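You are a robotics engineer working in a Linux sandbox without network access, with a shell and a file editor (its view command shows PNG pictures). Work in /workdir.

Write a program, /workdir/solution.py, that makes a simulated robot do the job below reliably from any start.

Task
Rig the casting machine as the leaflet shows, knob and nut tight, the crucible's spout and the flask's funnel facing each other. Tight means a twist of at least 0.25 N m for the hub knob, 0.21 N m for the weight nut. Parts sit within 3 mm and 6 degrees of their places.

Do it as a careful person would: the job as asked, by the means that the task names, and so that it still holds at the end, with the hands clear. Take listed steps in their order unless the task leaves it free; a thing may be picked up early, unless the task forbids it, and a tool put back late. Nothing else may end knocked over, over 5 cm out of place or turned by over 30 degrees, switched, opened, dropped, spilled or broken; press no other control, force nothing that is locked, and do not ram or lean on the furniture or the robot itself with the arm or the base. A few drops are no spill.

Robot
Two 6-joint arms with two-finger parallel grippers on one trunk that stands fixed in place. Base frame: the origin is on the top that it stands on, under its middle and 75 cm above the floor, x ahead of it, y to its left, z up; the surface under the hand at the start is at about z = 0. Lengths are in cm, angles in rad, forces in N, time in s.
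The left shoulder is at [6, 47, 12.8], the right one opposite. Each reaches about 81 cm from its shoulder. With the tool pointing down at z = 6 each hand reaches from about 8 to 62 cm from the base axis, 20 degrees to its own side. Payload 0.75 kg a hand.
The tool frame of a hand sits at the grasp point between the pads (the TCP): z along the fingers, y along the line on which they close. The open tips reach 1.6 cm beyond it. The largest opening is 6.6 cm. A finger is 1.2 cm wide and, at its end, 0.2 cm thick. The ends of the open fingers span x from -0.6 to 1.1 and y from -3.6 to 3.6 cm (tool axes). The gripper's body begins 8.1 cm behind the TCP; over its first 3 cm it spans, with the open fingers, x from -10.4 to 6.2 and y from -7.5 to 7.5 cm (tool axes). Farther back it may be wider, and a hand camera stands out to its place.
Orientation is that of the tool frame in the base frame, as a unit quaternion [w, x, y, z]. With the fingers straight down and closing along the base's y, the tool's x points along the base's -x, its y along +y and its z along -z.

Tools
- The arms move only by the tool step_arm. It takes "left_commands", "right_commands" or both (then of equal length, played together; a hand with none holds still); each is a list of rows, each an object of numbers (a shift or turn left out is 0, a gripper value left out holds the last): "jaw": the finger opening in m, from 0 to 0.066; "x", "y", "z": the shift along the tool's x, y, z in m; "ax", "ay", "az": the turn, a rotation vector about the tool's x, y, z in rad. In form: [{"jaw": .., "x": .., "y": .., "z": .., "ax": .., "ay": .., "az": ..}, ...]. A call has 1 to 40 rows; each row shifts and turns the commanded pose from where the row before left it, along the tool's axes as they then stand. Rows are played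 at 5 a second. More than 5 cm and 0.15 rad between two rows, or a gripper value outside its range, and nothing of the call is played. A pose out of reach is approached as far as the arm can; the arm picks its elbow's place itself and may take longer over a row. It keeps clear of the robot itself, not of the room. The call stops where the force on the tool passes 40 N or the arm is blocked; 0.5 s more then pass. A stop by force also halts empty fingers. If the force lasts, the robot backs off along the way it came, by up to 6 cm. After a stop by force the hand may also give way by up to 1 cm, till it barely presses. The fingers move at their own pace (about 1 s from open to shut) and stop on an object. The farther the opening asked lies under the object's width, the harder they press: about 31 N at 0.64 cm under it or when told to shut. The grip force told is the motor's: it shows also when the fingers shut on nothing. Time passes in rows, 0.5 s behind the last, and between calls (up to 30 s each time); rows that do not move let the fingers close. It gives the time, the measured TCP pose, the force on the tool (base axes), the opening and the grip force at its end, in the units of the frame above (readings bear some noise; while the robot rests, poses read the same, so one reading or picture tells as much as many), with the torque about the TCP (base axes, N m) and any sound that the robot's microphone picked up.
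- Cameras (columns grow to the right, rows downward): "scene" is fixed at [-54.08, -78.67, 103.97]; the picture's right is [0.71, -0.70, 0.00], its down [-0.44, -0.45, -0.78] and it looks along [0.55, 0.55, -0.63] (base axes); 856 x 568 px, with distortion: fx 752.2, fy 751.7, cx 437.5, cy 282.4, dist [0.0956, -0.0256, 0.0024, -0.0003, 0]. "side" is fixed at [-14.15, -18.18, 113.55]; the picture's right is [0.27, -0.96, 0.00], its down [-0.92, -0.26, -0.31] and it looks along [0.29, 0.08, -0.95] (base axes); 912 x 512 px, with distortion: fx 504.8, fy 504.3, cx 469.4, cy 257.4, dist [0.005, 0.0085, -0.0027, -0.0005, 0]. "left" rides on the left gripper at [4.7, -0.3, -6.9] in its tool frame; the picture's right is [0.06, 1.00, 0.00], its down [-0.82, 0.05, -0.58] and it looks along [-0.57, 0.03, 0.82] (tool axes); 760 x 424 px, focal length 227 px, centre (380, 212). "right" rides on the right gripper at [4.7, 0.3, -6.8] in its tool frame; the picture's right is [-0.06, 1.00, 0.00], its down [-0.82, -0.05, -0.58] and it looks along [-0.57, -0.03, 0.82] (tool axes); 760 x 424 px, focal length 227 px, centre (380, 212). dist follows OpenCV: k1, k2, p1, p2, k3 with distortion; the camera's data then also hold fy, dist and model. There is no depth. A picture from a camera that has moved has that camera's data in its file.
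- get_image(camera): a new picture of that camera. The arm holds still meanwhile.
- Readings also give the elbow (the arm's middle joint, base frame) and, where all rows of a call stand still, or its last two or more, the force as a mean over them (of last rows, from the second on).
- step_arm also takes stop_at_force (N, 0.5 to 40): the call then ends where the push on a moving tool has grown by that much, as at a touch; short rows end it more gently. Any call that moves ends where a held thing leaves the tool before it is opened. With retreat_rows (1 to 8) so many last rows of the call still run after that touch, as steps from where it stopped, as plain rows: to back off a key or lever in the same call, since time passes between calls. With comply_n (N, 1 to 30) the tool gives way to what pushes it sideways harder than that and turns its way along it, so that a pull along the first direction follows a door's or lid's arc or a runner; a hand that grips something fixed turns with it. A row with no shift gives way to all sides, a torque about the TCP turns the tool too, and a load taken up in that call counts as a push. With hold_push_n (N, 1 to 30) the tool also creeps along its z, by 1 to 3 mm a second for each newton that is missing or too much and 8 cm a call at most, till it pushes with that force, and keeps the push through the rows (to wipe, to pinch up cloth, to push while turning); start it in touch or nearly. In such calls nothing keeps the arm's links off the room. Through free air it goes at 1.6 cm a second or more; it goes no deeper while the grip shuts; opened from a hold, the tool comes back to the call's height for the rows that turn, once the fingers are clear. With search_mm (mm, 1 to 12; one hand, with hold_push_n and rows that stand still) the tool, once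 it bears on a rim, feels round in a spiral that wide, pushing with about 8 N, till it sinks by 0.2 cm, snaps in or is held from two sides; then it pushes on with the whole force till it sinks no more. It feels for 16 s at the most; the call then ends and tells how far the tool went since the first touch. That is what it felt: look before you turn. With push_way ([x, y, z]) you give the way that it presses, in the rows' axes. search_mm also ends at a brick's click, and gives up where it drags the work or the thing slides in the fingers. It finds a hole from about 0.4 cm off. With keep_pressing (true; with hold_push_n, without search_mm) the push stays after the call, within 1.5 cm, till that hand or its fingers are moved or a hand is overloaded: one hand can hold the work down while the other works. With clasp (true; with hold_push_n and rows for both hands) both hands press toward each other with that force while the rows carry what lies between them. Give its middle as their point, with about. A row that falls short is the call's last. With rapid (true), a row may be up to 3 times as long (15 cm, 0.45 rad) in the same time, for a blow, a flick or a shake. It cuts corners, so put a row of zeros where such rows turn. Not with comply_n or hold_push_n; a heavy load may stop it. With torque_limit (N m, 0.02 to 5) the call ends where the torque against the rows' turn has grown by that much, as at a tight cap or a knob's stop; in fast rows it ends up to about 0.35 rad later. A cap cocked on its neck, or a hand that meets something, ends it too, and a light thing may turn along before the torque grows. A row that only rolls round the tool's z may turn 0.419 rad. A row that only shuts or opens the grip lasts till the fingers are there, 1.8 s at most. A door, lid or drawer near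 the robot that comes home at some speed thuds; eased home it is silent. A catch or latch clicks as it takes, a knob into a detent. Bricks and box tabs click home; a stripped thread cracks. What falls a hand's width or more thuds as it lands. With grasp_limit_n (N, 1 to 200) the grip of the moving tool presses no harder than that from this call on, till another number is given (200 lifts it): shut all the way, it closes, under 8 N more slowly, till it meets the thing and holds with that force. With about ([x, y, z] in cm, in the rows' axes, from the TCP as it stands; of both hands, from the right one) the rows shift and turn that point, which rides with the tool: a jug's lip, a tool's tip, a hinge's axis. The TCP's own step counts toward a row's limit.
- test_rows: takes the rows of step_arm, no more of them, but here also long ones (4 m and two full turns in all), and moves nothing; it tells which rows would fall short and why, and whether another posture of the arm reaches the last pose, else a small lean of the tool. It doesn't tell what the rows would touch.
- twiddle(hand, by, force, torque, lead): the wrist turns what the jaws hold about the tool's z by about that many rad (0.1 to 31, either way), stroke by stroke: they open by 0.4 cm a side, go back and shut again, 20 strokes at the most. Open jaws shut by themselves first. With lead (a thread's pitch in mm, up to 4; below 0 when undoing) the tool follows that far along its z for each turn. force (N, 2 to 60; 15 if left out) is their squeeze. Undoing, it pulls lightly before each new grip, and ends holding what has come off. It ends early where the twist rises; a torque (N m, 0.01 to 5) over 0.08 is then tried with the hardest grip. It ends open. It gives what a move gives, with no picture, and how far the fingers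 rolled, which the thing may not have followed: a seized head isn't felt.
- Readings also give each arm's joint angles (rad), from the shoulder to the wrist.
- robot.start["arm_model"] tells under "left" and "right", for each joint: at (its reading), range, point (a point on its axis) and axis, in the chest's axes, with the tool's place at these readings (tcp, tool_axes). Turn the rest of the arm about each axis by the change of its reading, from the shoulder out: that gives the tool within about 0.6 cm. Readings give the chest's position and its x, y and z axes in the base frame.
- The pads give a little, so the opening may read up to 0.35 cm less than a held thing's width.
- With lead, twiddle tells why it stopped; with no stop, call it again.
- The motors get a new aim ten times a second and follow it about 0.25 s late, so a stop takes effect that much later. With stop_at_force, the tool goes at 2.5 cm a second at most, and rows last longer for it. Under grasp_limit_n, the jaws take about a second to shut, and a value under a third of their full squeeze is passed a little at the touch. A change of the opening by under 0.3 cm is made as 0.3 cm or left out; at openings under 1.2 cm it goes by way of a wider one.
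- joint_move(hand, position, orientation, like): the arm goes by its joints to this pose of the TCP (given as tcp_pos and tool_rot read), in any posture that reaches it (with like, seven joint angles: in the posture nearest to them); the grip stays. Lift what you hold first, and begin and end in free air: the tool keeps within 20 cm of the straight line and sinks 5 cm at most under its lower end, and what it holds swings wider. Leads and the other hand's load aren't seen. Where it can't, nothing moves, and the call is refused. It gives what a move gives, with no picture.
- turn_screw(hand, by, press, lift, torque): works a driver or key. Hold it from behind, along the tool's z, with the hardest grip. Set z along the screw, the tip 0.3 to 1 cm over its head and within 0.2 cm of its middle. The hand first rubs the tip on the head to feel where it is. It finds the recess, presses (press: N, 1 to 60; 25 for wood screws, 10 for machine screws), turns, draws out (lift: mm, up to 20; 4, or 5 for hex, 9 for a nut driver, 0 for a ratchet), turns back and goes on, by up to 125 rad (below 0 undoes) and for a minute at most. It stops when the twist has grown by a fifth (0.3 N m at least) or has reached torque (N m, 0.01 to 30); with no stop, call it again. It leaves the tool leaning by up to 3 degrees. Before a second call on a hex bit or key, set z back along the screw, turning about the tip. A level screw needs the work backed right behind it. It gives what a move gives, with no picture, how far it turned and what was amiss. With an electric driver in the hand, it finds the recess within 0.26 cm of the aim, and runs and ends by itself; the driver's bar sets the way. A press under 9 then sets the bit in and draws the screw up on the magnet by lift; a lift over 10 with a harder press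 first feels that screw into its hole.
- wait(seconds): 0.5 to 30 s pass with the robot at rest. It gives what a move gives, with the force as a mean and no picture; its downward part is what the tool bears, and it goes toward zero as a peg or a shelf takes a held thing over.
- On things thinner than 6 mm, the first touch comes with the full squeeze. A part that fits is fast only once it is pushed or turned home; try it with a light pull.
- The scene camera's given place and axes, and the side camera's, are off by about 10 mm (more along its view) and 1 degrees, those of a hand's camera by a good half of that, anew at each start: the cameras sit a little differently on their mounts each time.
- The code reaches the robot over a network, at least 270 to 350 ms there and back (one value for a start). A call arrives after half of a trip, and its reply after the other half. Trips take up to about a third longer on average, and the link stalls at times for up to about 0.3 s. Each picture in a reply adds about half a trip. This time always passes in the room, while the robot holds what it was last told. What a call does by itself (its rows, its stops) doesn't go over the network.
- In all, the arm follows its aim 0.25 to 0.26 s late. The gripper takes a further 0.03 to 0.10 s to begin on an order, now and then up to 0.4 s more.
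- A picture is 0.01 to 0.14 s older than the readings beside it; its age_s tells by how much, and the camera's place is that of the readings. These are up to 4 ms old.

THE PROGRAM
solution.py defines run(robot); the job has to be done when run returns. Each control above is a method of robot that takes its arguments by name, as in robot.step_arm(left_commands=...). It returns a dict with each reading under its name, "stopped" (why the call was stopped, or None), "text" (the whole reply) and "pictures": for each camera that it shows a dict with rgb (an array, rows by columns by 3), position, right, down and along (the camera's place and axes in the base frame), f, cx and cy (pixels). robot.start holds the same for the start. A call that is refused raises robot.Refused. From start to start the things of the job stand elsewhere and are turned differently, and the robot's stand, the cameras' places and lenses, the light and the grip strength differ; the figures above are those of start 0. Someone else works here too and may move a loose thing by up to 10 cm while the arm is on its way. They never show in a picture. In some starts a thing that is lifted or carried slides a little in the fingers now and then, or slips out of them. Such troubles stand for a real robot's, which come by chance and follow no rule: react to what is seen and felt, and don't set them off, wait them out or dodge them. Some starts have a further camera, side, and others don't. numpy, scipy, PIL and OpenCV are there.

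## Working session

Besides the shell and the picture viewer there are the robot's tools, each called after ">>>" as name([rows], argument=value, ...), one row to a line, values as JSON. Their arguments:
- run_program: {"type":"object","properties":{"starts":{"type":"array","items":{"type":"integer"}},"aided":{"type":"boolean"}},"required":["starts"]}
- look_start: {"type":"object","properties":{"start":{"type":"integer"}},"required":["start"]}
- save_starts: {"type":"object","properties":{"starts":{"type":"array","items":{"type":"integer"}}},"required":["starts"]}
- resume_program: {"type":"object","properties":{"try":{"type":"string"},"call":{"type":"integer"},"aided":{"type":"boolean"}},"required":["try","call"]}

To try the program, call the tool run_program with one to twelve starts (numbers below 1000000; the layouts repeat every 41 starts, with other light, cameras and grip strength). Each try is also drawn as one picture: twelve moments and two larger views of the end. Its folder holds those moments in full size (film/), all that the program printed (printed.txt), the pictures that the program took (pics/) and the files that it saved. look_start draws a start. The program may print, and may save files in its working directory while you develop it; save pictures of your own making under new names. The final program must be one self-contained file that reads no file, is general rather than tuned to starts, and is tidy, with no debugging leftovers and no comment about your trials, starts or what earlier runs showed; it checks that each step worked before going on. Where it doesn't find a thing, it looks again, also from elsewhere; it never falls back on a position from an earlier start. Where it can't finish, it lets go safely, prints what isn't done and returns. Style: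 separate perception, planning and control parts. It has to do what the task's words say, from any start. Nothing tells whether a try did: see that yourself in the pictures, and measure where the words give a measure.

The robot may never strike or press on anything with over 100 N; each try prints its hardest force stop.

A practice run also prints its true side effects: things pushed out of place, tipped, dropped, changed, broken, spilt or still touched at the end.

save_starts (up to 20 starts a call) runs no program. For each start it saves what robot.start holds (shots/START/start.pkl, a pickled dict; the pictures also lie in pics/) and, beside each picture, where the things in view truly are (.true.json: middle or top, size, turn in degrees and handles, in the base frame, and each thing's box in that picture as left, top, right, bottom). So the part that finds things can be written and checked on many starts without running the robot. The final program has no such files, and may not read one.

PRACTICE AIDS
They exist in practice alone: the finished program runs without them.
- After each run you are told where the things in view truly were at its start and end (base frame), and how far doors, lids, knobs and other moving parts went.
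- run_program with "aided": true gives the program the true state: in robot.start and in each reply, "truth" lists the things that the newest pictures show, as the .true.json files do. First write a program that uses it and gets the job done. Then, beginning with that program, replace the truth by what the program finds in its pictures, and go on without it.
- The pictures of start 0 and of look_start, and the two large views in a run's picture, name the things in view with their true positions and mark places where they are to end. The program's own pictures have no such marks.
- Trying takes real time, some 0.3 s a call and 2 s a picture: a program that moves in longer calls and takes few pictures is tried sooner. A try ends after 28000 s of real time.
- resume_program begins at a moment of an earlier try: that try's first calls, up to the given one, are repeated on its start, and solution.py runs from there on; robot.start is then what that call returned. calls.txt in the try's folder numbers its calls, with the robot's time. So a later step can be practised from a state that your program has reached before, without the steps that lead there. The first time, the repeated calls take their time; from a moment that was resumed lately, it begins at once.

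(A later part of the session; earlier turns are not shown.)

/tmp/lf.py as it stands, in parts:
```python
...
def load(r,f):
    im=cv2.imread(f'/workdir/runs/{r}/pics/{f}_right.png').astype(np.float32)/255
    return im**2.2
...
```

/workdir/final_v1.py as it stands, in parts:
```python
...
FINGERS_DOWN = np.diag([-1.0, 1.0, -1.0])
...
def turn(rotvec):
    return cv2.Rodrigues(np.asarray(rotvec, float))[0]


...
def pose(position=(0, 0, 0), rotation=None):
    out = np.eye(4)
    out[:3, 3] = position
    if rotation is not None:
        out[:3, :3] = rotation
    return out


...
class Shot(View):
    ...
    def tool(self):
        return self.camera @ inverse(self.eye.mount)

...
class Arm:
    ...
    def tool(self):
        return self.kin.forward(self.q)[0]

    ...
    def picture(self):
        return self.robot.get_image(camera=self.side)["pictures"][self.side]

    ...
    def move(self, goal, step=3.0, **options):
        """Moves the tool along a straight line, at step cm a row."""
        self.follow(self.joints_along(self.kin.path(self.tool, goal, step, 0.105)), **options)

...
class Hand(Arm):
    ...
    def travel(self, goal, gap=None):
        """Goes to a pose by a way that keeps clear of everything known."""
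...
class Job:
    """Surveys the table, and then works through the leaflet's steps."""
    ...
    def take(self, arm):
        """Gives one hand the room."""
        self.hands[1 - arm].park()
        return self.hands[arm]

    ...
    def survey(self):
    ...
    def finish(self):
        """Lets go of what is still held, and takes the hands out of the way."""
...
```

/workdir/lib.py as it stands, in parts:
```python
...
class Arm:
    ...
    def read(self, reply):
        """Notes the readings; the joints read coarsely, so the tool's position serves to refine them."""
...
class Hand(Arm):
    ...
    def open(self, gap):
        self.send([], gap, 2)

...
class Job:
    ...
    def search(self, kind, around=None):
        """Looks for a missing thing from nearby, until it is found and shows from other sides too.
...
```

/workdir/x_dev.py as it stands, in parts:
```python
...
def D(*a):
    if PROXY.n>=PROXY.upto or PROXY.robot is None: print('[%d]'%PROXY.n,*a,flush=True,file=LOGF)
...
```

```bash
cd /workdir && cat > /tmp/fl.py <<'E'
import glob,re,pickle,sys,numpy as np,json,os
def records(folder):
    with open(folder+'/record.pkl','rb') as f:
        while True:
            try: yield pickle.load(f)
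            except EOFError: return
out={}
for d in sorted(glob.glob('runs/03[6-9]_*')+glob.glob('runs/04[0-57]_*')+glob.glob('runs/050_*')):
    log=open(d+'/log.txt').read().split('\n')
    idx=[i for i,l in enumerate(log) if '===== flask : flask' in l]
    if not idx: continue
    seg=log[idx[-1]:]
    end=next((i for i,l in enumerate(seg) if 'placed flask' in l),None)
    if end is None: continue
    cs=[(int(re.match(r'\[(\d+)',l).group(1)),float(l.split()[2])) for l in seg[:end] if '] centre' in l]
    placed=[l for l in seg if 'placed flask' in l]
    n0=int(re.match(r'\[(\d+)',placed[0]).group(1))
    seq=[]
    for n,r in enumerate(records(d)):
        if n==0: continue
        t=r[2].get('truth')
        if not t or r[0]!='get_image': continue
        fl=[x for x in t if 'plaster' in x['name']]; bar=[x for x in t if x['name']=='casting arm']; cr=[x for x in t if 'cradle' in x['name']]
        if fl and bar and cs and n>=cs[0][0]:
            seq.append((n,round(bar[0]['centre'][1]-fl[0]['centre'][1]-12.4,2), round(cr[0]['centre'][1]-fl[0]['centre'][1],2) if cr else None))
    g=lambda n: next((s[1] for s in seq if s[0]>=n),None)
    est=lambda l: -float(re.search(r'\[\s*([-\d.]+)\s+([-\d.]+)',l.split('placed flask')[1]).group(2))/10
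    print(d[5:], 'centre',[(c,g(n)) for n,c in cs],'| released est %.2f true %s'%(est(placed[0]),g(n0)),'| end est %.2f true %s'%(est(placed[-1]),seq[-1][1:] if seq else None),flush=True)
E
timeout 570 python3 /tmp/fl.py > /tmp/fl.txt; wc -l /tmp/fl.txt; cut -c1-170 /tmp/fl.txt
```

```text
93 /tmp/fl.txt
036_start33 centre [(0.03, -0.1)] | released est 0.07 true -0.0 | end est 0.01 true (-0.0, 0.1)
036_start35 centre [(-0.14, -0.1), (-0.06, -0.0)] | released est 0.24 true 0.1 | end est 0.10 true (0.1, 0.1)
036_start37 centre [(-0.21, -0.3), (0.08, -0.0)] | released est 0.16 true -0.0 | end est 0.09 true (-0.0, 0.0)
036_start38 centre [(-0.11, -0.1), (0.01, 0.0)] | released est 0.08 true 0.1 | end est 0.18 true (0.1, 0.2)
036_start39 centre [(0.17, 0.1), (-0.03, -0.0)] | released est 0.13 true -0.0 | end est 0.07 true (-0.0, 0.0)
036_start48 centre [(-0.29, -0.3), (-0.02, -0.0)] | released est 0.13 true 0.1 | end est 0.07 true (0.1, 0.1)
036_start50 centre [(-0.19, -0.2), (-0.03, -0.0)] | released est 0.10 true -0.0 | end est 0.11 true (-0.0, 0.0)
036_start63 centre [(-0.08, 0.0)] | released est -0.22 true 0.0 | end est -0.03 true (0.0, 0.0)
037_start82 centre [(-0.27, -0.2), (-0.05, 0.0)] | released est 0.01 true 0.0 | end est -0.03 true (0.0, 0.0)
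037_start83 centre [(-0.28, -0.4), (-0.0, -0.1)] | released est 0.07 true -0.1 | end est -0.09 true (-0.1, 0.0)
037_start84 centre [(-0.13, -0.2), (-0.07, -0.1)] | released est -0.11 true -0.3 | end est -0.14 true (-0.2, -0.2)
037_start85 centre [(-0.26, -0.3), (-0.04, -0.1)] | released est 0.09 true -0.1 | end est 0.04 true (-0.1, 0.0)
037_start86 centre [(-0.15, -0.2), (-0.06, -0.1)] | released est 0.00 true -0.2 | end est -0.09 true (-0.2, -0.1)
037_start87 centre [(-0.07, -0.1)] | released est 0.05 true 0.0 | end est -0.02 true (0.0, 0.0)
037_start88 centre [(0.17, 0.2), (0.02, 0.0)] | released est 0.01 true 0.0 | end est 0.08 true (0.0, 0.0)
037_start90 centre [(-0.16, -0.2), (0.02, -0.0)] | released est 0.13 true 0.1 | end est 0.10 true (0.1, 0.2)
038_start92 centre [(0.26, 0.2), (0.0, -0.1)] | released est -0.09 true -0.1 | end est -0.06 true (-0.1, -0.1)
038_start93 centre [(-0.23, -0.3), (0.06, -0.0)] | released est 0.14 true -0.0 | end est -0.04 true (-0.0, 0.1)
038_start94 centre [(-0.26, -0.2), (-0.01, 0.1)] | released est 0.06 true 0.0 | end est 0.01 true (0.0, 0.0)
038_start95 centre [(-0.1, -0.1), (0.05, 0.1)] | released est 0.14 true 0.1 | end est 0.08 true (0.1, 0.1)
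038_start96 centre [(-0.22, -0.2), (0.04, 0.1)] | released est 0.17 true 0.1 | end est 0.12 true (0.1, 0.1)
038_start97 centre [(-0.25, -0.2), (-0.06, -0.0)] | released est 0.10 true -0.0 | end est 0.13 true (-0.0, 0.1)
038_start98 centre [(-0.23, -0.2), (-0.1, -0.1), (-0.07, 0.0)] | released est 0.01 true 0.0 | end est 0.01 true (0.0, 0.1)
038_start99 centre [(-0.01, -0.0)] | released est 0.20 true 0.1 | end est 0.09 true (0.1, 0.1)
039_start100 centre [(-0.27, -0.3), (-0.03, 0.0)] | released est -0.05 true -0.1 | end est -0.08 true (-0.1, 0.0)
039_start101 centre [(-0.26, -0.3), (0.06, 0.1)] | released est 0.14 true 0.1 | end est 0.16 true (0.1, 0.2)
039_start102 centre [(-0.11, -0.1), (0.01, -0.0)] | released est 0.15 true -0.0 | end est 0.02 true (-0.0, 0.1)
039_start103 centre [(-0.29, -0.4), (-0.08, -0.2), (-0.04, -0.1)] | released est -0.10 true -0.2 | end est -0.08 true (-0.2, -0.1)
039_start104 centre [(-0.17, -0.2), (0.03, 0.0)] | released est 0.13 true 0.1 | end est 0.08 true (0.1, 0.0)
039_start105 centre [(-0.36, -0.5), (-0.05, -0.2)] | released est -0.03 true -0.2 | end est -0.10 true (-0.2, -0.1)
039_start106 centre [(-0.2, -0.2), (0.13, 0.1), (-0.01, -0.0)] | released est 0.10 true -0.0 | end est 0.02 true (-0.0, 0.1)
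039_start107 centre [(-0.32, -0.4), (-0.0, -0.1)] | released est 0.09 true -0.1 | end est -0.07 true (-0.1, 0.0)
040_start102 centre [(-0.1, -0.1), (0.01, -0.0)] | released est 0.11 true -0.1 | end est 0.01 true (-0.1, 0.0)
040_start103 centre [(-0.1, -0.1), (-0.07, -0.1)] | released est 0.00 true -0.1 | end est -0.04 true (-0.1, 0.0)
040_start108 centre [(-0.21, -0.1), (0.02, 0.1)] | released est 0.08 true 0.0 | end est 0.07 true (0.0, 0.1)
040_start109 centre [(-0.27, -0.2), (-0.0, -0.0)] | released est 0.12 true -0.0 | end est 0.05 true (-0.0, 0.1)
040_start110 centre [(-0.05, -0.0)] | released est 0.18 true 0.1 | end est 0.08 true (0.1, 0.2)
040_start111 centre [(0.14, 0.3), (0.04, 0.2)] | released est 0.16 true 0.1 | end est 0.15 true (0.1, 0.0)
040_start112 centre [(-0.14, -0.2), (-0.06, -0.1)] | released est 0.00 true -0.1 | end est -0.07 true (-0.1, 0.0)
041_start113 centre [(-0.34, -0.3), (0.09, 0.1), (-0.03, -0.0)] | released est 0.16 true -0.0 | end est -0.06 true (-0.0, 0.1)
041_start114 centre [(-0.18, -0.2), (0.14, 0.2), (-0.17, -0.1)] | released est 0.13 true 0.0 | end est 0.07 true (0.0, 0.1)
041_start115 centre [(-0.17, -0.2), (0.08, -0.0)] | released est 0.15 true -0.0 | end est 0.07 true (-0.0, 0.0)
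041_start116 centre [(-0.31, -0.3), (0.15, 0.1), (-0.05, -0.1)] | released est 0.09 true -0.0 | end est -0.05 true (-0.0, 0.0)
041_start117 centre [(-0.1, -0.0), (0.06, 0.1)] | released est 0.22 true 0.1 | end est 0.13 true (0.1, 0.2)
041_start118 centre [(-0.29, -0.3), (0.0, 0.0)] | released est 0.06 true 0.0 | end est -0.01 true (0.0, 0.0)
041_start119 centre [(-0.16, -0.2), (-0.01, -0.1)] | released est 0.06 true -0.1 | end est -0.02 true (-0.1, 0.0)
041_start120 centre [(-0.18, -0.2), (0.0, -0.1)] | released est 0.01 true -0.1 | end est 0.01 true (-0.1, -0.1)
042_start121 centre [(-0.18, -0.1), (0.1, 0.1), (-0.07, -0.0)] | released est -0.11 true -0.2 | end est -0.14 true (-0.2, -0.2)
042_start124 centre [(-0.21, -0.3), (-0.02, -0.1)] | released est 0.08 true -0.0 | end est 0.06 true (-0.0, 0.1)
042_start125 centre [(-0.22, -0.2), (0.04, -0.0)] | released est 0.10 true -0.0 | end est 0.04 true (-0.0, 0.1)
042_start126 centre [(-0.17, -0.1), (-0.01, -0.0)] | released est 0.14 true -0.0 | end est 0.02 true (-0.0, 0.1)
042_start127 centre [(-0.11, -0.2), (-0.04, -0.1)] | released est 0.04 true -0.1 | end est -0.09 true (-0.1, 0.0)
042_start128 centre [(-0.13, -0.1), (0.06, 0.1)] | released est 0.16 true 0.1 | end est 0.12 true (0.1, 0.1)
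042_start129 centre [(-0.27, -0.2), (-0.02, 0.1)] | released est 0.10 true 0.1 | end est 0.06 true (0.1, 0.1)
043_start123 centre [(-0.02, 0.0)] | released est 0.15 true 0.2 | end est 0.16 true (0.2, 0.2)
043_start130 centre [(-0.17, -0.2), (0.04, -0.0)] | released est 0.15 true -0.0 | end est 0.05 true (-0.0, 0.1)
043_start131 centre [(-0.16, -0.1), (-0.02, 0.1)] | released est 0.15 true 0.1 | end est 0.12 true (0.1, 0.1)
043_start132 centre [(-0.25, -0.2), (0.03, -0.0)] | released est -0.03 true 0.1 | end est 0.12 true (0.1, 0.1)
043_start133 centre [(-0.02, -0.1)] | released est -0.03 true -0.1 | end est -0.05 true (-0.1, -0.1)
043_start134 centre [(-0.17, -0.3), (-0.05, -0.1)] | released est -0.01 true -0.1 | end est -0.06 true (-0.1, 0.0)
043_start135 centre [(-0.2, -0.2), (-0.12, -0.1), (-0.09, -0.1)] | released est 0.11 true 0.0 | end est 0.09 true (0.0, 0.0)
043_start136 centre [(-0.25, -0.1), (0.03, 0.1)] | released est 0.18 true 0.2 | end est 0.21 true (0.2, 0.2)
044_start137 centre [(-0.14, -0.1), (-0.04, -0.0)] | released est 0.12 true -0.0 | end est -0.04 true (-0.0, 0.0)
044_start138 centre [(-0.3, -0.2), (0.0, 0.1)] | released est 0.20 true 0.1 | end est 0.15 true (0.1, 0.2)
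044_start139 centre [(-0.06, -0.1)] | released est -0.05 true -0.2 | end est -0.09 true (-0.2, -0.2)
044_start140 centre [(-0.4, -0.4), (-0.22, -0.1), (-0.02, -0.0)] | released est 0.10 true -0.0 | end est 0.05 true (-0.0, 0.1)
044_start141 centre [(-0.52, -0.5), (-0.02, 0.0)] | released est -0.04 true -0.1 | end est -0.10 true (-0.1, -0.1)
044_start142 centre [(-0.33, -0.3), (-0.01, -0.0)] | released est -0.02 true -0.1 | end est -0.09 true (-0.1, -0.1)
044_start143 centre [(-0.37, -0.4), (0.03, -0.0)] | released est 0.05 true -0.1 | end est -0.07 true (-0.1, -0.1)
044_start144 centre [(-0.12, 0.0), (-0.0, 0.1)] | released est 0.13 true 0.1 | end est 0.08 true (0.1, 0.1)
045_start145 centre [(-0.22, -0.3), (0.01, -0.1)] | released est 0.02 true 0.1 | end est 0.13 true (0.1, 0.2)
045_start146 centre [(-0.26, -0.2), (0.07, 0.1)] | released est 0.16 true 0.1 | end est 0.08 true (0.1, 0.1)
045_start147 centre [(-0.13, -0.1), (0.07, 0.1)] | released est 0.20 true 0.1 | end est 0.02 true (0.1, 0.1)
045_start148 centre [(-0.28, -0.3), (-0.01, -0.1)] | released est 0.05 true -0.1 | end est -0.09 true (-0.1, 0.0)
045_start149 centre [(-0.1, -0.1), (0.05, 0.0)] | released est 0.08 true 0.0 | end est 0.04 true (0.0, 0.1)
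045_start150 centre [(-0.04, -0.0)] | released est 0.12 true -0.0 | end est 0.00 true (-0.0, 0.0)
045_start152 centre [(0.15, 0.1), (-0.06, -0.1)] | released est 0.02 true -0.1 | end est -0.06 true (-0.1, -0.1)
047_start151 centre [(-0.25, -0.4), (-0.01, -0.1)] | released est -0.05 true -0.1 | end est -0.06 true (-0.1, 0.0)
047_start153 centre [(-0.05, 0.1)] | released est 0.16 true 0.1 | end est 0.04 true (0.1, 0.0)
047_start154 centre [(-0.13, -0.1), (0.03, 0.1)] | released est 0.16 true 0.1 | end est 0.02 true (0.1, 0.2)
047_start155 centre [(-0.19, -0.2), (0.09, 0.1), (0.05, 0.1)] | released est 0.15 true 0.1 | end est 0.11 true (0.1, 0.2)
047_start156 centre [(-0.06, -0.1)] | released est -0.01 true -0.1 | end est -0.03 true (-0.1, 0.0)
047_start157 centre [(-0.24, -0.3), (0.03, -0.0)] | released est 0.09 true -0.1 | end est 0.02 true (-0.1, -0.1)
047_start158 centre [(-0.13, -0.2), (0.05, -0.0)] | released est 0.11 true -0.0 | end est 0.08 true (-0.0, 0.0)
047_start159 centre [(-0.13, -0.1), (-0.01, 0.1)] | released est 0.10 true 0.0 | end est 0.03 true (0.0, 0.0)
050_start160 centre [(-0.07, -0.1)] | released est 0.09 true -0.1 | end est -0.01 true (-0.1, 0.0)
050_start161 centre [(-0.06, 0.0)] | released est 0.18 true 0.1 | end est 0.18 true (0.1, 0.1)
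050_start162 centre [(0.08, 0.1)] | released est 0.26 true 0.2 | end est 0.17 true (0.2, 0.1)
050_start164 centre [(-0.39, -0.4), (0.05, 0.0)] | released est 0.05 true 0.0 | end est 0.07 true (0.0, 0.1)
050_start165 centre [(-0.32, -0.3), (-0.02, -0.0)] | released est 0.17 true -0.0 | end est 0.01 true (-0.0, 0.1)
050_start166 centre [(-0.1, -0.1), (0.22, 0.2), (-0.06, -0.1)] | released est 0.11 true -0.0 | end est 0.09 true (-0.0, 0.0)
050_start167 centre [(-0.26, -0.3), (0.03, -0.0)] | released est 0.14 true -0.0 | end est 0.07 true (-0.0, 0.1)
050_start168 centre [(-0.33, -0.4), (-0.0, -0.1)] | released est -0.07 true -0.2 | end est -0.13 true (-0.2, -0.1)
```

```bash
cd /workdir && python3 - <<'E'
import json
d=json.load(open('shots/0/pics/000_scene.true.json'))
print(d.keys())
for t in d['things']:
    if t['name'] in ('plaster flask','flask cradle','casting arm','crucible','crucible carriage'): print(t)
E
ls; cat src/c_models.py | sed -n 1,125p
```

```text
dict_keys(['time_s', 'things'])
{'name': 'casting arm', 'centre': [30.5, -2.2, 4.9], 'size': [32.0, 5.4, 7.4], 'yaw': -170.0, 'tilt': 0, 'foot_top_z': [1.1, 8.6], 'box': [407, 261, 514, 371]}
{'name': 'flask cradle', 'centre': [2.3, -12.3, 1.4], 'size': [4.8, 5.2, 2.7], 'yaw': -60.0, 'tilt': 0, 'foot_top_z': [0.0, 2.7], 'box': [378, 407, 413, 445]}
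{'name': 'plaster flask', 'centre': [27.4, -14.1, 2.5], 'size': [5.5, 5.0, 5.0], 'yaw': -104.0, 'tilt': 0, 'foot_top_z': [0.0, 5.0], 'box': [481, 334, 519, 373]}
{'name': 'crucible carriage', 'centre': [46.3, -34.6, 0.9], 'size': [4.8, 4.8, 1.8], 'yaw': 40.0, 'tilt': 0, 'foot_top_z': [0.0, 1.8], 'box': [632, 353, 662, 378]}
{'name': 'crucible', 'centre': [43.9, -16.0, 1.9], 'size': [6.3, 4.8, 3.7], 'yaw': 21.0, 'tilt': 0, 'foot_top_z': [0.0, 3.7], 'box': [548, 316, 564, 334]}
alltruth.py
ask
build.py
cal0.py
cal1.py
cal2.py
cal3.py
crop.py
dbg.py
dims.py
final_v1.py
hm.py
jl.py
lagplot.py
lg.sh
lib.py
lint.py
mont.py
multifit.py
near.py
off.py
offdet.py
offplan.py
offscene.py
old
parts0.py
pics
pv.py
py
replay.py
runs
shots
sm.sh
solution.py
src
srv.py
start0
sub.py
tr.py
x3.py
x4.py
x5.py
x6.py
x7.py
x_dev.py
x_ledge.py
x_log.py
x_make.py
x_rod.py
x_tight.py
xl.py


# ======================================================================================
# What the things look like
#
# Each body's origin is the middle of its underside. The machine's x axis runs from the
# spindle toward the flask, and every part's x axis lies that way once it is mounted.
# ======================================================================================

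HUB_TOP, SPINDLE_TOP = 6.2, 9.6
SOCKET, SOCKET_TOP = np.array([5.19, -3.65]), 3.55
BAR_THICKNESS, BAR_BALANCE, DRIVE_PIN = 1.2, 3.0, -2.5
STUD, STUD_TOP = -11.5, 6.8
CARRIAGE_AT, CRADLE_AT, PLATE_AT, PIN_SPREAD = 7.2, 14.2, 17.3, 1.4
PIN_HOLES = [pose([x, 0, 0]) for x in (-PIN_SPREAD, PIN_SPREAD)]
CARD_SLOPE, CARD_HEIGHT = 3.0, 27.0
FLASK_END, ROD_SHAFT, PAD = 2.745, 7.7, 0.35
THREAD = 0.15 / (2 * np.pi)
ALONG_X = turn(Y * np.pi / 2)


def base_shape():
    s = Shape(0.2)
    s.lathe([(7.6, 0), (7.6, 0.58)], rims=(0, 1))
    s.lathe([(5.04, 0.58), (4.86, 4.0), (4.5, 4.7), (3.8, 5.0)], limbs=(0,))
    s.lathe([(3.18, 5.0), (3.18, HUB_TOP - 0.13), (3.05, HUB_TOP)], rims=(1,))
    s.lathe([(0.49, HUB_TOP), (0.49, SPINDLE_TOP - 0.1), (0.39, SPINDLE_TOP)], rims=(2,), limbs=(0,))
    s.lathe([(0.27, HUB_TOP), (0.27, 7.0)], pose([DRIVE_PIN, 0, 0]), rims=(0,), limbs=(0,))
    socket = pose([*SOCKET, 0])
    s.lathe([(0.9, 0.58), (0.9, SOCKET_TOP)], socket, rims=(1,), limbs=(0,), hollows=[s.bore(0.475, 1, SOCKET_TOP, socket)])
    s.circle(0.475, SOCKET_TOP, socket)
    for angle in np.radians([-90, -135, 135, 45]):
        s.circle(0.42, 0.78, pose([6.5 * np.cos(angle), 6.5 * np.sin(angle), 0]))
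    return s


def bar_shape():
    s, t, drive = Shape(0.2), BAR_THICKNESS, pose([DRIVE_PIN, 0, 0])
    _, top = s.block((-14.2, -1.81, 0), (PLATE_AT + 0.5, 1.81, t), [s.bore(0.51, 0, t), s.bore(0.31, 0, t, drive)])
    for i in (0, 2, 3):
        s.line(top[i], top[(i + 1) % 4])
    s.circle(0.51, t)
    s.circle(0.31, t, drive)
    bottom, top = s.block((PLATE_AT - 0.03, -2.68, t), (PLATE_AT + 0.48, 2.68, 7.37))
    s.loop(top)
    for a, b in zip(bottom, top):
        s.line(a, b)
    s.lathe([(0.39, t), (0.39, STUD_TOP - 0.08), (0.31, STUD_TOP)], pose([STUD, 0, 0]), rims=(0, 2), limbs=(0,))
    for x in np.add.outer([CARRIAGE_AT, CRADLE_AT], [-PIN_SPREAD, PIN_SPREAD]).flat:
        s.lathe([(0.285, t), (0.285, t + 0.8)], pose([x, 0, 0]), rims=(0,), limbs=(0,))
    return s


def ring_shape(profile, hole, rims, limbs=(0,)):
    s, height = Shape(), profile[-1][1]
    s.lathe(profile, rims=rims, limbs=limbs, hollows=[s.bore(hole, 0, height)])
    s.circle(hole, height)
    return s


def with_boss(s, radius, height, hole):
    s.lathe([(radius, 0), (radius, height)], rims=(0,), limbs=(0,), hollows=[s.bore(hole, 0, height)])
    s.circle(hole, 0)
    return s


def washer_shape():
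    return ring_shape([(1.49, 0), (1.49, 0.78), (1.47, 0.8)], 0.57, rims=(2,), limbs=())


def weight_shape():
    return ring_shape([(2.28, 0.05), (2.28, 1.3), (2.24, 1.38)], 0.49, rims=(0, 2))


def knob_shape():
    disc = ring_shape([(1.87, 0.7), (2.0, 0.85), (2.0, 2.05), (1.86, 2.2)], 0.68, rims=(0, 1, 2, 3), limbs=(1,))
    return with_boss(disc, 1.05, 0.7, 0.55)


def nut_shape():
    return with_boss(ring_shape([(1.48, 0.52), (1.48, 1.55), (1.45, 1.6)], 0.44, rims=(0, 2)), 0.88, 0.52, 0.44)


def with_pin_holes(s):
    for hole in PIN_HOLES:
        s.circle(0.35, 0.9, hole)
    return s


def carriage_shape():
    s = with_pin_holes(Shape())
    s.box_edges(*s.block((-2.4, -2.4, 0), (2.4, 2.4, 0.9), [s.bore(0.35, 0, 0.9, hole) for hole in PIN_HOLES]))
    s.lathe([(2.22, 0.9), (2.22, 1.77), (2.19, 1.8)], rims=(1,), limbs=(0,), hollows=[s.bore(1.8, 0.9, 1.8)])
    s.circle(1.8, 1.8)
    return s


def cradle_shape():
    s = with_pin_holes(Shape())
    s.block((-2.4, -2.6, 0), (2.4, 2.6, 0.9), [s.bore(0.35, 0, 0.9, hole) for hole in PIN_HOLES])
    section = np.array([(-2.6, 0), (-2.6, 2.7), (-0.82, 0.9), (0.82, 0.9), (2.6, 2.7), (2.6, 0)])
    for way in (-1, 1):
        s.solid(np.array([(x, way * y, z) for x in (-2.4, 2.4) for y, z in ((0.82, 0.9), (2.6, 0.9), (2.6, 2.7))]))
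    s.box_edges(np.c_[np.full(6, -2.4), section], np.c_[np.full(6, 2.4), section])
    return s


def flask_shape():
    s = Shape()
    s.lathe([(2.49, -FLASK_END), (2.49, FLASK_END)], pose(rotation=ALONG_X), rims=(0, 1), limbs=(0,))
    return s


def with_spout(s):
    s.lathe([(0.69, 2.3), (0.69, 3.82)], pose([0, 0, 2.82], ALONG_X), rims=(1,), limbs=(0,))
    return s


def crucible_shape():
    s = Shape()
    well = [s.turned([(1.28, 0.68), (2.04, 3.71)], outer=True)]
    s.lathe([(1.57, 0), (1.9, 2.5)], rims=(0,), limbs=(0,), hollows=well)
    s.lathe([(1.9, 2.5), (2.43, 3.67), (2.35, 3.7)], rims=(1,), hollows=well)
    s.circle(2.03, 3.7)
    s.circle(1.28, 0.68)
```

```bash
cd /workdir && cat build.py; cat src/p_arm.py; tail -12 src/r_job.py; cat x_tight.py | head -30
```

```text
import sys,glob,re,ast
src=''.join(open(f).read() for f in sorted(glob.glob('/workdir/src/*.py')))
open('/workdir/lib.py','w').write(src+'\nD=mmdeg=state=TRUTH=lambda *a: None\n')
if sys.argv[1:]==['--final']:
    src=''.join(l for l in src.splitlines(True) if not re.match(r'\s*D\(',l)).replace('def main(robot):','def run(robot):')
    tree=ast.parse(src)
    assert not re.search(r'\b(D|mmdeg|state|TRUTH)\(',src)
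else:
    for f in sys.argv[1:]: src+='\n\n'+open(f).read()
open('/workdir/solution.py','w').write(src)


# ======================================================================================
# Control
# ======================================================================================

class Trouble(Exception):
    """Something did not go as planned."""


class Arm:
    """Moves one arm, making up for the sag and the friction of its soft joints.

    Each joint trails its motor's aim by an amount that depends on the way it last moved, so
    the aim is led by that amount.
    """

    OPEN, PLAY, RUN_UP = 6.6, 0.001, 0.007

    def __init__(self, robot, side):
        self.robot, self.side = robot, side
        self.model = Kinematics(robot.start, side)
        self.read(robot.start)
        self.ways = np.zeros(6)
        self.aim = self.q + self.lead(self.q)
        picture = robot.start["pictures"][side]
        axes = Rotation.from_matrix(np.column_stack([picture[key] for key in ("right", "down", "along")])).as_matrix()
        self.eye = Eye(self.model, inverse(self.model.forward(self.q)[0]) @ pose(picture["position"], axes))

    @property
    def kin(self):
        return self.eye.kin

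    @property
    def tool(self):
        return self.kin.forward(self.q)[0]

    @property
    def roll(self):
        """How far the wrist is rolled; it falls as the tool turns clockwise."""
        return self.model.wrist_angles(self.model.forward(self.q)[0])[1]

    def picture(self):
        return self.robot.get_image(camera=self.side)["pictures"][self.side]

    def read(self, reply):
        """Notes the readings; the joints read coarsely, so the tool's position serves to refine them."""
        self.reply = reply
        q = np.array(reply[self.side + "_joint angles"])[Kinematics.JOINTS]
        tool, slopes = self.model.forward(q)
        slopes, rest = slopes[:3], reply[self.side + "_tcp_pos"] - tool[:3, 3]
        self.q = q + slopes.T @ np.linalg.solve(slopes @ slopes.T + 80 * np.eye(3), rest)
        self.gap = reply[self.side + "_finger_gap"]
        self.force = np.array(reply.get(self.side + "_mean force", reply[self.side + "_contact_force"]))

    def lead(self, q, ways=None):
        """How far each motor's aim leads its joint, if that last turned a way (1 or -1)."""
        load = np.clip(q[1] + 0.15, -0.3, 0.6)
        sag = np.array([0, -13 - 11 * load, -7, 0, -3, 0])
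        return 1e-3 * (sag + (self.ways if ways is None else ways) * np.array([4.5, 7 + 8 * load, 7, 2.2, 2.0, 6.0]))

    def joints_along(self, poses):
        if self.kin.leeway(np.array(poses)).min() < min(0, self.kin.leeway(self.tool)) - 0.5:
            raise Trouble("the %s arm does not reach that far" % self.side)
        return list(itertools.accumulate(poses, lambda q, t: self.kin.solve(t, q), initial=self.q))[1:]

    def aims_for(self, postures):
        """The aims that lead the joints through the postures; notes the way that each joint last turns in them."""
        mark = self.aim - self.lead(self.q)
        for q in postures:
            self.ways = np.where((abs(q - mark) > self.PLAY) & ((q - mark) * self.ways <= 0), np.sign(q - mark), self.ways)
            mark = np.where((q - mark) * self.ways > 0, q, mark)
            yield q + self.lead(q)

    @staticmethod
    def rows(step):
        """A step in the tool's frame as rows that are short enough."""
        shift, rotvec = step[:3, 3], rotvec_of(step)
        count = int(max(np.linalg.norm(shift) / 4.8, np.linalg.norm(rotvec) / 0.148)) + 1
        return [dict(zip(("x", "y", "z", "ax", "ay", "az"),
                         map(float, np.r_[turn(-rotvec * i / count) @ shift / 100, rotvec] / count)))
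                for i in range(count)]

    def send(self, aims, gap=None, rest=4, **options):
        """Gives the motors their aims one after the other; tells why that ended early, if it did."""
        aims = [self.aim, *aims]
        poses = [self.model.forward(aim)[0] for aim in aims]
        rows = [row for a, b in zip(poses, poses[1:]) for row in self.rows(inverse(a) @ b)] or [{}]
        if gap is not None:
            rows[0]["jaw"] = float(min(gap, self.OPEN)) / 100
        rows = [row or {"x": 0.0} for row in rows + [{}] * rest]
        for first in range(0, len(rows), 40):
            try:
                self.read(self.robot.step_arm(**{self.side + "_commands": rows[first:first + 40]}, **options))
            except self.robot.Refused as refusal:
                return str(refusal)
            if self.reply["stopped"] or "out of reach" in self.reply["text"]:
                self.aim, self.ways = self.q, np.zeros(6)
                return self.reply["stopped"] or "out of reach"
        self.aim = aims[-1]
        return ""

    def follow(self, postures, gap=None, rest=4, touching=False):
        """Leads the joints through the postures; if they end in free air, that tells where the motors aim."""
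        stop = self.send(list(self.aims_for(postures)), gap, rest)
        if stop:
            raise Trouble("the %s arm was held up (%s)" % (self.side, stop))
        if not touching:
            self.aim = self.q + self.lead(self.q)

    def trim(self):
        """In free air, no aim lies farther from its joint than friction explains."""
        self.aim = np.clip(self.aim, *(self.q + self.lead(self.q, way) for way in (-1.4, 1.4)))

    def relax(self):
        """Aims the motors at where the joints are, so that the tool pushes no more."""
        self.ways = np.zeros(6)
        self.send([self.q + self.lead(self.q)], rest=2)

    def move(self, goal, step=3.0, **options):
        """Moves the tool along a straight line, at step cm a row."""
        self.follow(self.joints_along(self.kin.path(self.tool, goal, step, 0.105)), **options)

    def retreat(self, way, by, step):
        """Moves the tool a way by a distance, or as far as the arm's reach allows."""
        for distance in np.arange(by, 0, -0.5):
            goal = shifted(self.tool, distance * way)
            if self.kin.leeway(goal) > min(0, self.kin.leeway(self.tool)):
                return self.move(goal, step)

    def approach(self, goal, start, **options):
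        """Comes to goal slowly by way of start, so that each joint arrives from the same side every time."""
        first = self.joints_along(self.kin.path(self.tool, start, 1.5, 0.105))
        last = self.kin.solve(goal, first[-1])
        swept = last - first[-1]
        ways = np.where(swept < -self.PLAY / 2, -1, 1)
        extra = ways * shortfall(ways * swept, self.RUN_UP)
        count = int(np.linalg.norm(goal[:3, 3] - start[:3, 3]) / 0.8) + 3
        shares = 1 - np.linspace(1, 0, count + 1) ** 1.5
        line = self.joints_along([nudged(start, s * difference(goal, start)) for s in shares])
        self.follow(first[:-1] + [line[0] - extra] + [q - (1 - s) * extra for q, s in zip(line, shares)], **options)

    def push(self, aims, rest=2):
        """Sends aims as they are."""
        stop = self.send(aims, rest=rest)
        if stop:
            raise Trouble("the %s arm was held up (%s)" % (self.side, stop))

    def shake(self):
        """Swings the tool a little to and fro in several directions, by the wrist alone."""
        roll, nod = 0.012 * np.eye(6)[3] / np.sin(self.kin.wrist_angles(self.tool)[0]), 0.012 * np.eye(6)[4]
        self.push([self.aim + share * way for way in (nod, roll, 0.7 * (nod + roll), 0.7 * (nod - roll))
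                   for share in (0.5, 1, 0.5, 0, -0.5, -1, -0.5, 0)])

    def dipped(self, q, depth):
        """The posture in which the shoulder alone has lowered the tool by depth."""
        return q - np.eye(6)[1] * depth / self.kin.forward(q)[1][2, 1]
        pending = self.planner.pending()
        print("Not mounted: " + ", ".join(step.kind.name for step in pending) if pending else "The machine is rigged.")


def main(robot):
    job = Job(robot)
    try:
        job.work()
    except Exception as trouble:
        print("Trouble:", trouble)
        D("Error", traceback.format_exc())
    job.finish()
_screw=Hand.screw
def screw(self,step,target):
    _screw(self,step,target)
    D('MEAS stop',step.kind.name,state(self))
    self.regrip(step,target,np.clip(self.roll-0.6,-2,1.5))
    q=self.kin.solve(self.tool@pose(rotation=turn(-0.02*Z)),self.q); sg=np.sign(q[5]-self.q[5])
    for i in range(26):
        self.push([self.aim+sg*0.025*np.eye(6)[5]],rest=2)
        r=self.reply; Tz=r[self.side+'_ft_torque'][2]; F=self.force; q=-sg*self.q[5]
        self.picture()
        t=TRUTH(self.load)
        D('MEAS',step.kind.name,'%.2f'%Tz,'%.1f'%np.degrees(q),np.round(F,0),t[2] if t else None)
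    self.regrip(step,target,self.SWEEP)
    _screw(self,step,target)
Hand.screw=screw
_pending=Planner.pending
def main(robot):
    job=Job(robot); job.survey()
    tries=0
    while STEPS[6] not in job.scene.mounted and tries<30:
        job.attempt(job.advance,job.planner.pending()[0]); tries+=1
    job.finish()
```

```bash
cd /workdir && cat > x_leaf.py <<'E'
def main(robot):
    job=Job(robot); job.survey()
    base=job.scene.base.pose[:3,3]
    cx,cy=base[0]+24.4,base[1]
    for arm,(dy,z) in ((1,(-15.2,4.3)),(1,(-15.2,12.0)),(0,(15.2,4.3))):
        hand=job.take(arm)
        panel=np.array([cx-9.6+z*9.6/26.5,cy+dy,z])
        R=turn(-np.radians(28)*Y)@FINGERS_DOWN
        mount=hand.eye.mount
        axis=R@mount[:3,2]
        def at(dist,shift=(0,0,0)): return pose(panel-dist*axis-R@mount[:3,3]+shift,R)
        try:
            hand.travel(at(17,(0,0,3)),hand.OPEN)
            for k,s in enumerate(((0,0,0),(0,.3,0),(0,-.3,.2),(.1,.15,.4),(0,-.5,.1),(0,.5,.3))):
                hand.move(at(12.3,s),step=1.0); hand.picture(); D('PIC',arm,dy,z,hand.tool[:3,3])
            hand.move(at(17,(0,0,3)))
        except Trouble as t: D('TROUBLE',t)
    job.finish()
E
python3 build.py x_dev.py x_leaf.py
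```

```text
(no output)
```

>>> run_program(starts=[169], aided=true)

```text
start 169: the program ran to its end; ended at 199 s after 80 calls; force stops 0; side effects: none; picture: runs/053_start169/film.png
truly, at the start (base frame, cm): casting arm middle [20.7, 21.6, 3.7], turned 177.0 degrees; thick washer middle [36.8, -2.7, 0.4], turned -5.0 degrees; counterweight middle [33.5, 47.6, 0.7], turned 151.0 degrees; counterweight middle [24.6, 43.0, 0.7], turned -13.0 degrees; counterweight middle [22.1, -2.3, 1.7], turned 149.0 degrees; stop rod middle [45.5, 37.0, 6.0], turned -90.0 degrees; flask cradle middle [32.0, -10.2, 1.4], turned -136.0 degrees; plaster flask middle [46.5, -19.5, 2.5], turned -2.0 degrees; crucible carriage middle [10.1, -17.6, 0.9], turned -155.0 degrees; crucible middle [26.7, -32.1, 1.9], turned 128.0 degrees; hub knob middle [46.7, 20.2, 1.1], turned -76.0 degrees; weight nut middle [56.7, 35.3, 0.8], turned -17.0 degrees; arm rest middle [23.0, 6.5, 0.6], turned -90.0 degrees; flask chock middle [34.5, -18.0, 1.2], turned -90.0 degrees; weight board middle [35.5, 33.5, 1.5], turned -90.0 degrees; casting machine leaflet middle [61.9, 6.5, 13.3], turned -90.0 degrees
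truly, at the end (base frame, cm): casting arm middle [20.7, 21.6, 3.7], turned 177.0 degrees; thick washer middle [36.8, -2.7, 0.4], turned -5.0 degrees; counterweight middle [33.5, 47.6, 0.7], turned 151.0 degrees; counterweight middle [24.6, 43.0, 0.7], turned -13.0 degrees; counterweight middle [22.1, -2.3, 1.7], turned 149.0 degrees; stop rod middle [45.5, 37.0, 6.0], turned -90.0 degrees; flask cradle middle [32.0, -10.2, 1.4], turned -136.0 degrees; plaster flask middle [46.5, -19.5, 2.5], turned -2.0 degrees; crucible carriage middle [10.1, -17.6, 0.9], turned -155.0 degrees; crucible middle [26.7, -32.1, 1.9], turned 128.0 degrees; hub knob middle [46.7, 20.2, 1.1], turned -76.0 degrees; weight nut middle [56.7, 35.3, 0.8], turned -17.0 degrees; stepped stick middle [37.0, -46.5, 8.0], turned -90.0 degrees; end knob middle [29.5, -46.5, 2.0], turned -90.0 degrees; stick board middle [33.5, -46.5, 1.0], turned -90.0 degrees; weight board middle [35.5, 33.5, 1.5], turned -90.0 degrees
Not mounted: casting arm, washer, hub knob, weight, weight, weight, weight nut, carriage, cradle, flask, crucible, stop rod
calls 80 cpu 28 MB 256
```

```bash
cd /workdir && python3 build.py --final && cmp solution.py final_v1.py; grep "PIC\|TROUBLE" runs/053_start169/log.txt; ls runs/053_start169/pics | grep png | tail -20 | tr '\n' ' '; python3 - <<'E'
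import cv2,glob,numpy as np
f=sorted(glob.glob('/workdir/runs/053_start169/pics/*.png'))[-18:]
ims=[cv2.rotate(cv2.imread(f[i]),cv2.ROTATE_180) for i in (0,6,12)]
cv2.imwrite('/tmp/m.png',np.vstack(ims))
E
```

```text
[39] PIC 1 -15.2 4.3 [51.49 -8.5   6.29]
[41] PIC 1 -15.2 4.3 [51.15 -8.07  6.03]
[43] PIC 1 -15.2 4.3 [51.41 -8.82  5.84]
[45] PIC 1 -15.2 4.3 [51.24 -7.94  6.74]
[47] PIC 1 -15.2 4.3 [51.3  -8.93  5.96]
[49] PIC 1 -15.2 4.3 [51.22 -7.63  6.74]
[53] PIC 1 -15.2 12.0 [54.04 -8.44 13.87]
[55] PIC 1 -15.2 12.0 [53.95 -7.89 13.69]
[57] PIC 1 -15.2 12.0 [54.29 -8.91 13.66]
[59] PIC 1 -15.2 12.0 [53.91 -7.97 14.56]
[61] PIC 1 -15.2 12.0 [54.33 -8.86 13.6 ]
[63] PIC 1 -15.2 12.0 [53.97 -7.83 14.34]
[68] PIC 0 15.2 4.3 [50.94 21.62  6.21]
[70] PIC 0 15.2 4.3 [50.9  21.92  6.35]
[72] PIC 0 15.2 4.3 [50.62 21.35  6.49]
[74] PIC 0 15.2 4.3 [50.93 21.82  6.65]
[76] PIC 0 15.2 4.3 [50.86 20.94  6.88]
[78] PIC 0 15.2 4.3 [50.64 22.36  6.33]
045_right.png 048_right.png 052_right.png 054_right.png 057_right.png 059_right.png 061_right.png 064_right.png 069_right.png 071_right.png 073_right.png 075_right.png 078_right.png 080_right.png 086_left.png 089_left.png 091_left.png 093_left.png 095_left.png 098_left.png 
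```

View /tmp/m.png

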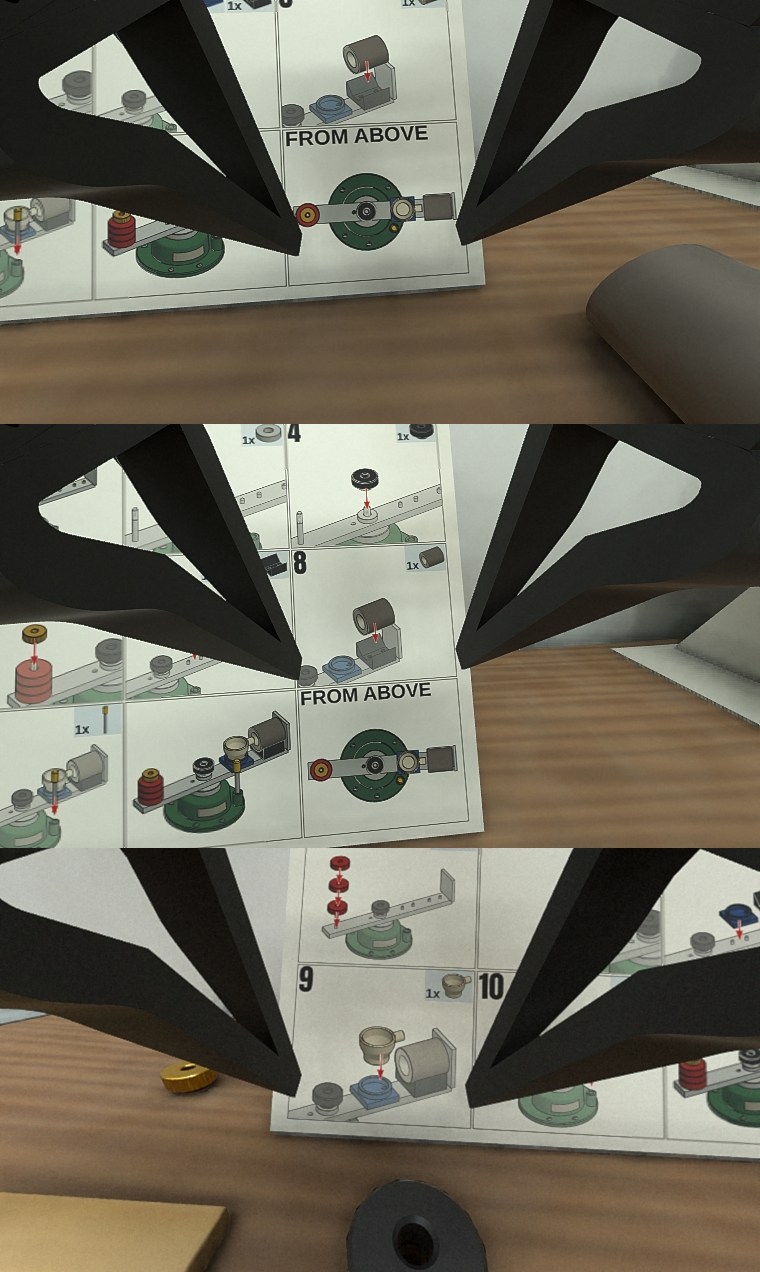

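```bash
cd /workdir && cat > /tmp/sr.py <<'E'
import cv2,glob,numpy as np
f=sorted(glob.glob('/workdir/runs/053_start169/pics/*.png'))[-18:]
def stack(files,corners,S=(1200,1000),inner=(0.15,0.2,0.9,0.9)):
    ims=[cv2.rotate(cv2.imread(x),cv2.ROTATE_180) for x in files]
    H0=cv2.getPerspectiveTransform(np.float32(corners),np.float32([[0,0],[S[0],0],S,[0,S[1]]]))
    ref=cv2.warpPerspective(ims[0],H0,S,flags=cv2.INTER_LANCZOS4); acc=[ref.astype('f4')]
    g=lambda a: cv2.cvtColor(a,cv2.COLOR_BGR2GRAY).astype('f4')
    x0,y0,x1,y1=[int(v*s) for v,s in zip(inner,S*2)]
    for im in ims[1:]:
        w=cv2.warpPerspective(im,H0,S,flags=cv2.INTER_LANCZOS4)
        r=cv2.matchTemplate(g(w),g(ref)[y0+120:y1-120,x0+150:x1-150],cv2.TM_CCOEFF_NORMED); _,_,_,loc=cv2.minMaxLoc(r)
        W=np.float32([[1,0,loc[0]-150],[0,1,loc[1]-120],[0,0,1]])
        try: cc,W=cv2.findTransformECC(g(ref)[y0:y1,x0:x1],g(w),W,cv2.MOTION_HOMOGRAPHY,(3,100,1e-6),None,5)
        except Exception as e: print('fail'); continue
        W=W@np.array([[1,0,-x0],[0,1,-y0],[0,0,1.]])
        print(cc)
        if cc>.95: acc.append(cv2.warpPerspective(im,np.linalg.inv(W)@H0,S,flags=cv2.INTER_LANCZOS4).astype('f4'))
    a=np.median(acc,0); a=a+1.0*(a-cv2.GaussianBlur(a,(0,0),6))
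    return np.clip(a*1.2,0,255).astype('u1')
A=stack(f[:6],[(282,127),(456,122),(468,272),(287,282)]); cv2.imwrite('/tmp/A.png',A)
B=stack(f[12:],[(297,116),(476,123),(472,281),(287,270)]); cv2.imwrite('/tmp/B.png',B)
cv2.imwrite('/tmp/m.png',np.vstack([A[330:880],B[330:980]]))
E
python3 /tmp/sr.py
```

```text
0.9897436569432212
0.9915091592753601
0.9929249859898076
0.9937367131141427
0.9817558248309033
0.9908937695796712
0.9906880003018074
0.991018462833556
0.9907735316820815
0.9898941005011398
```

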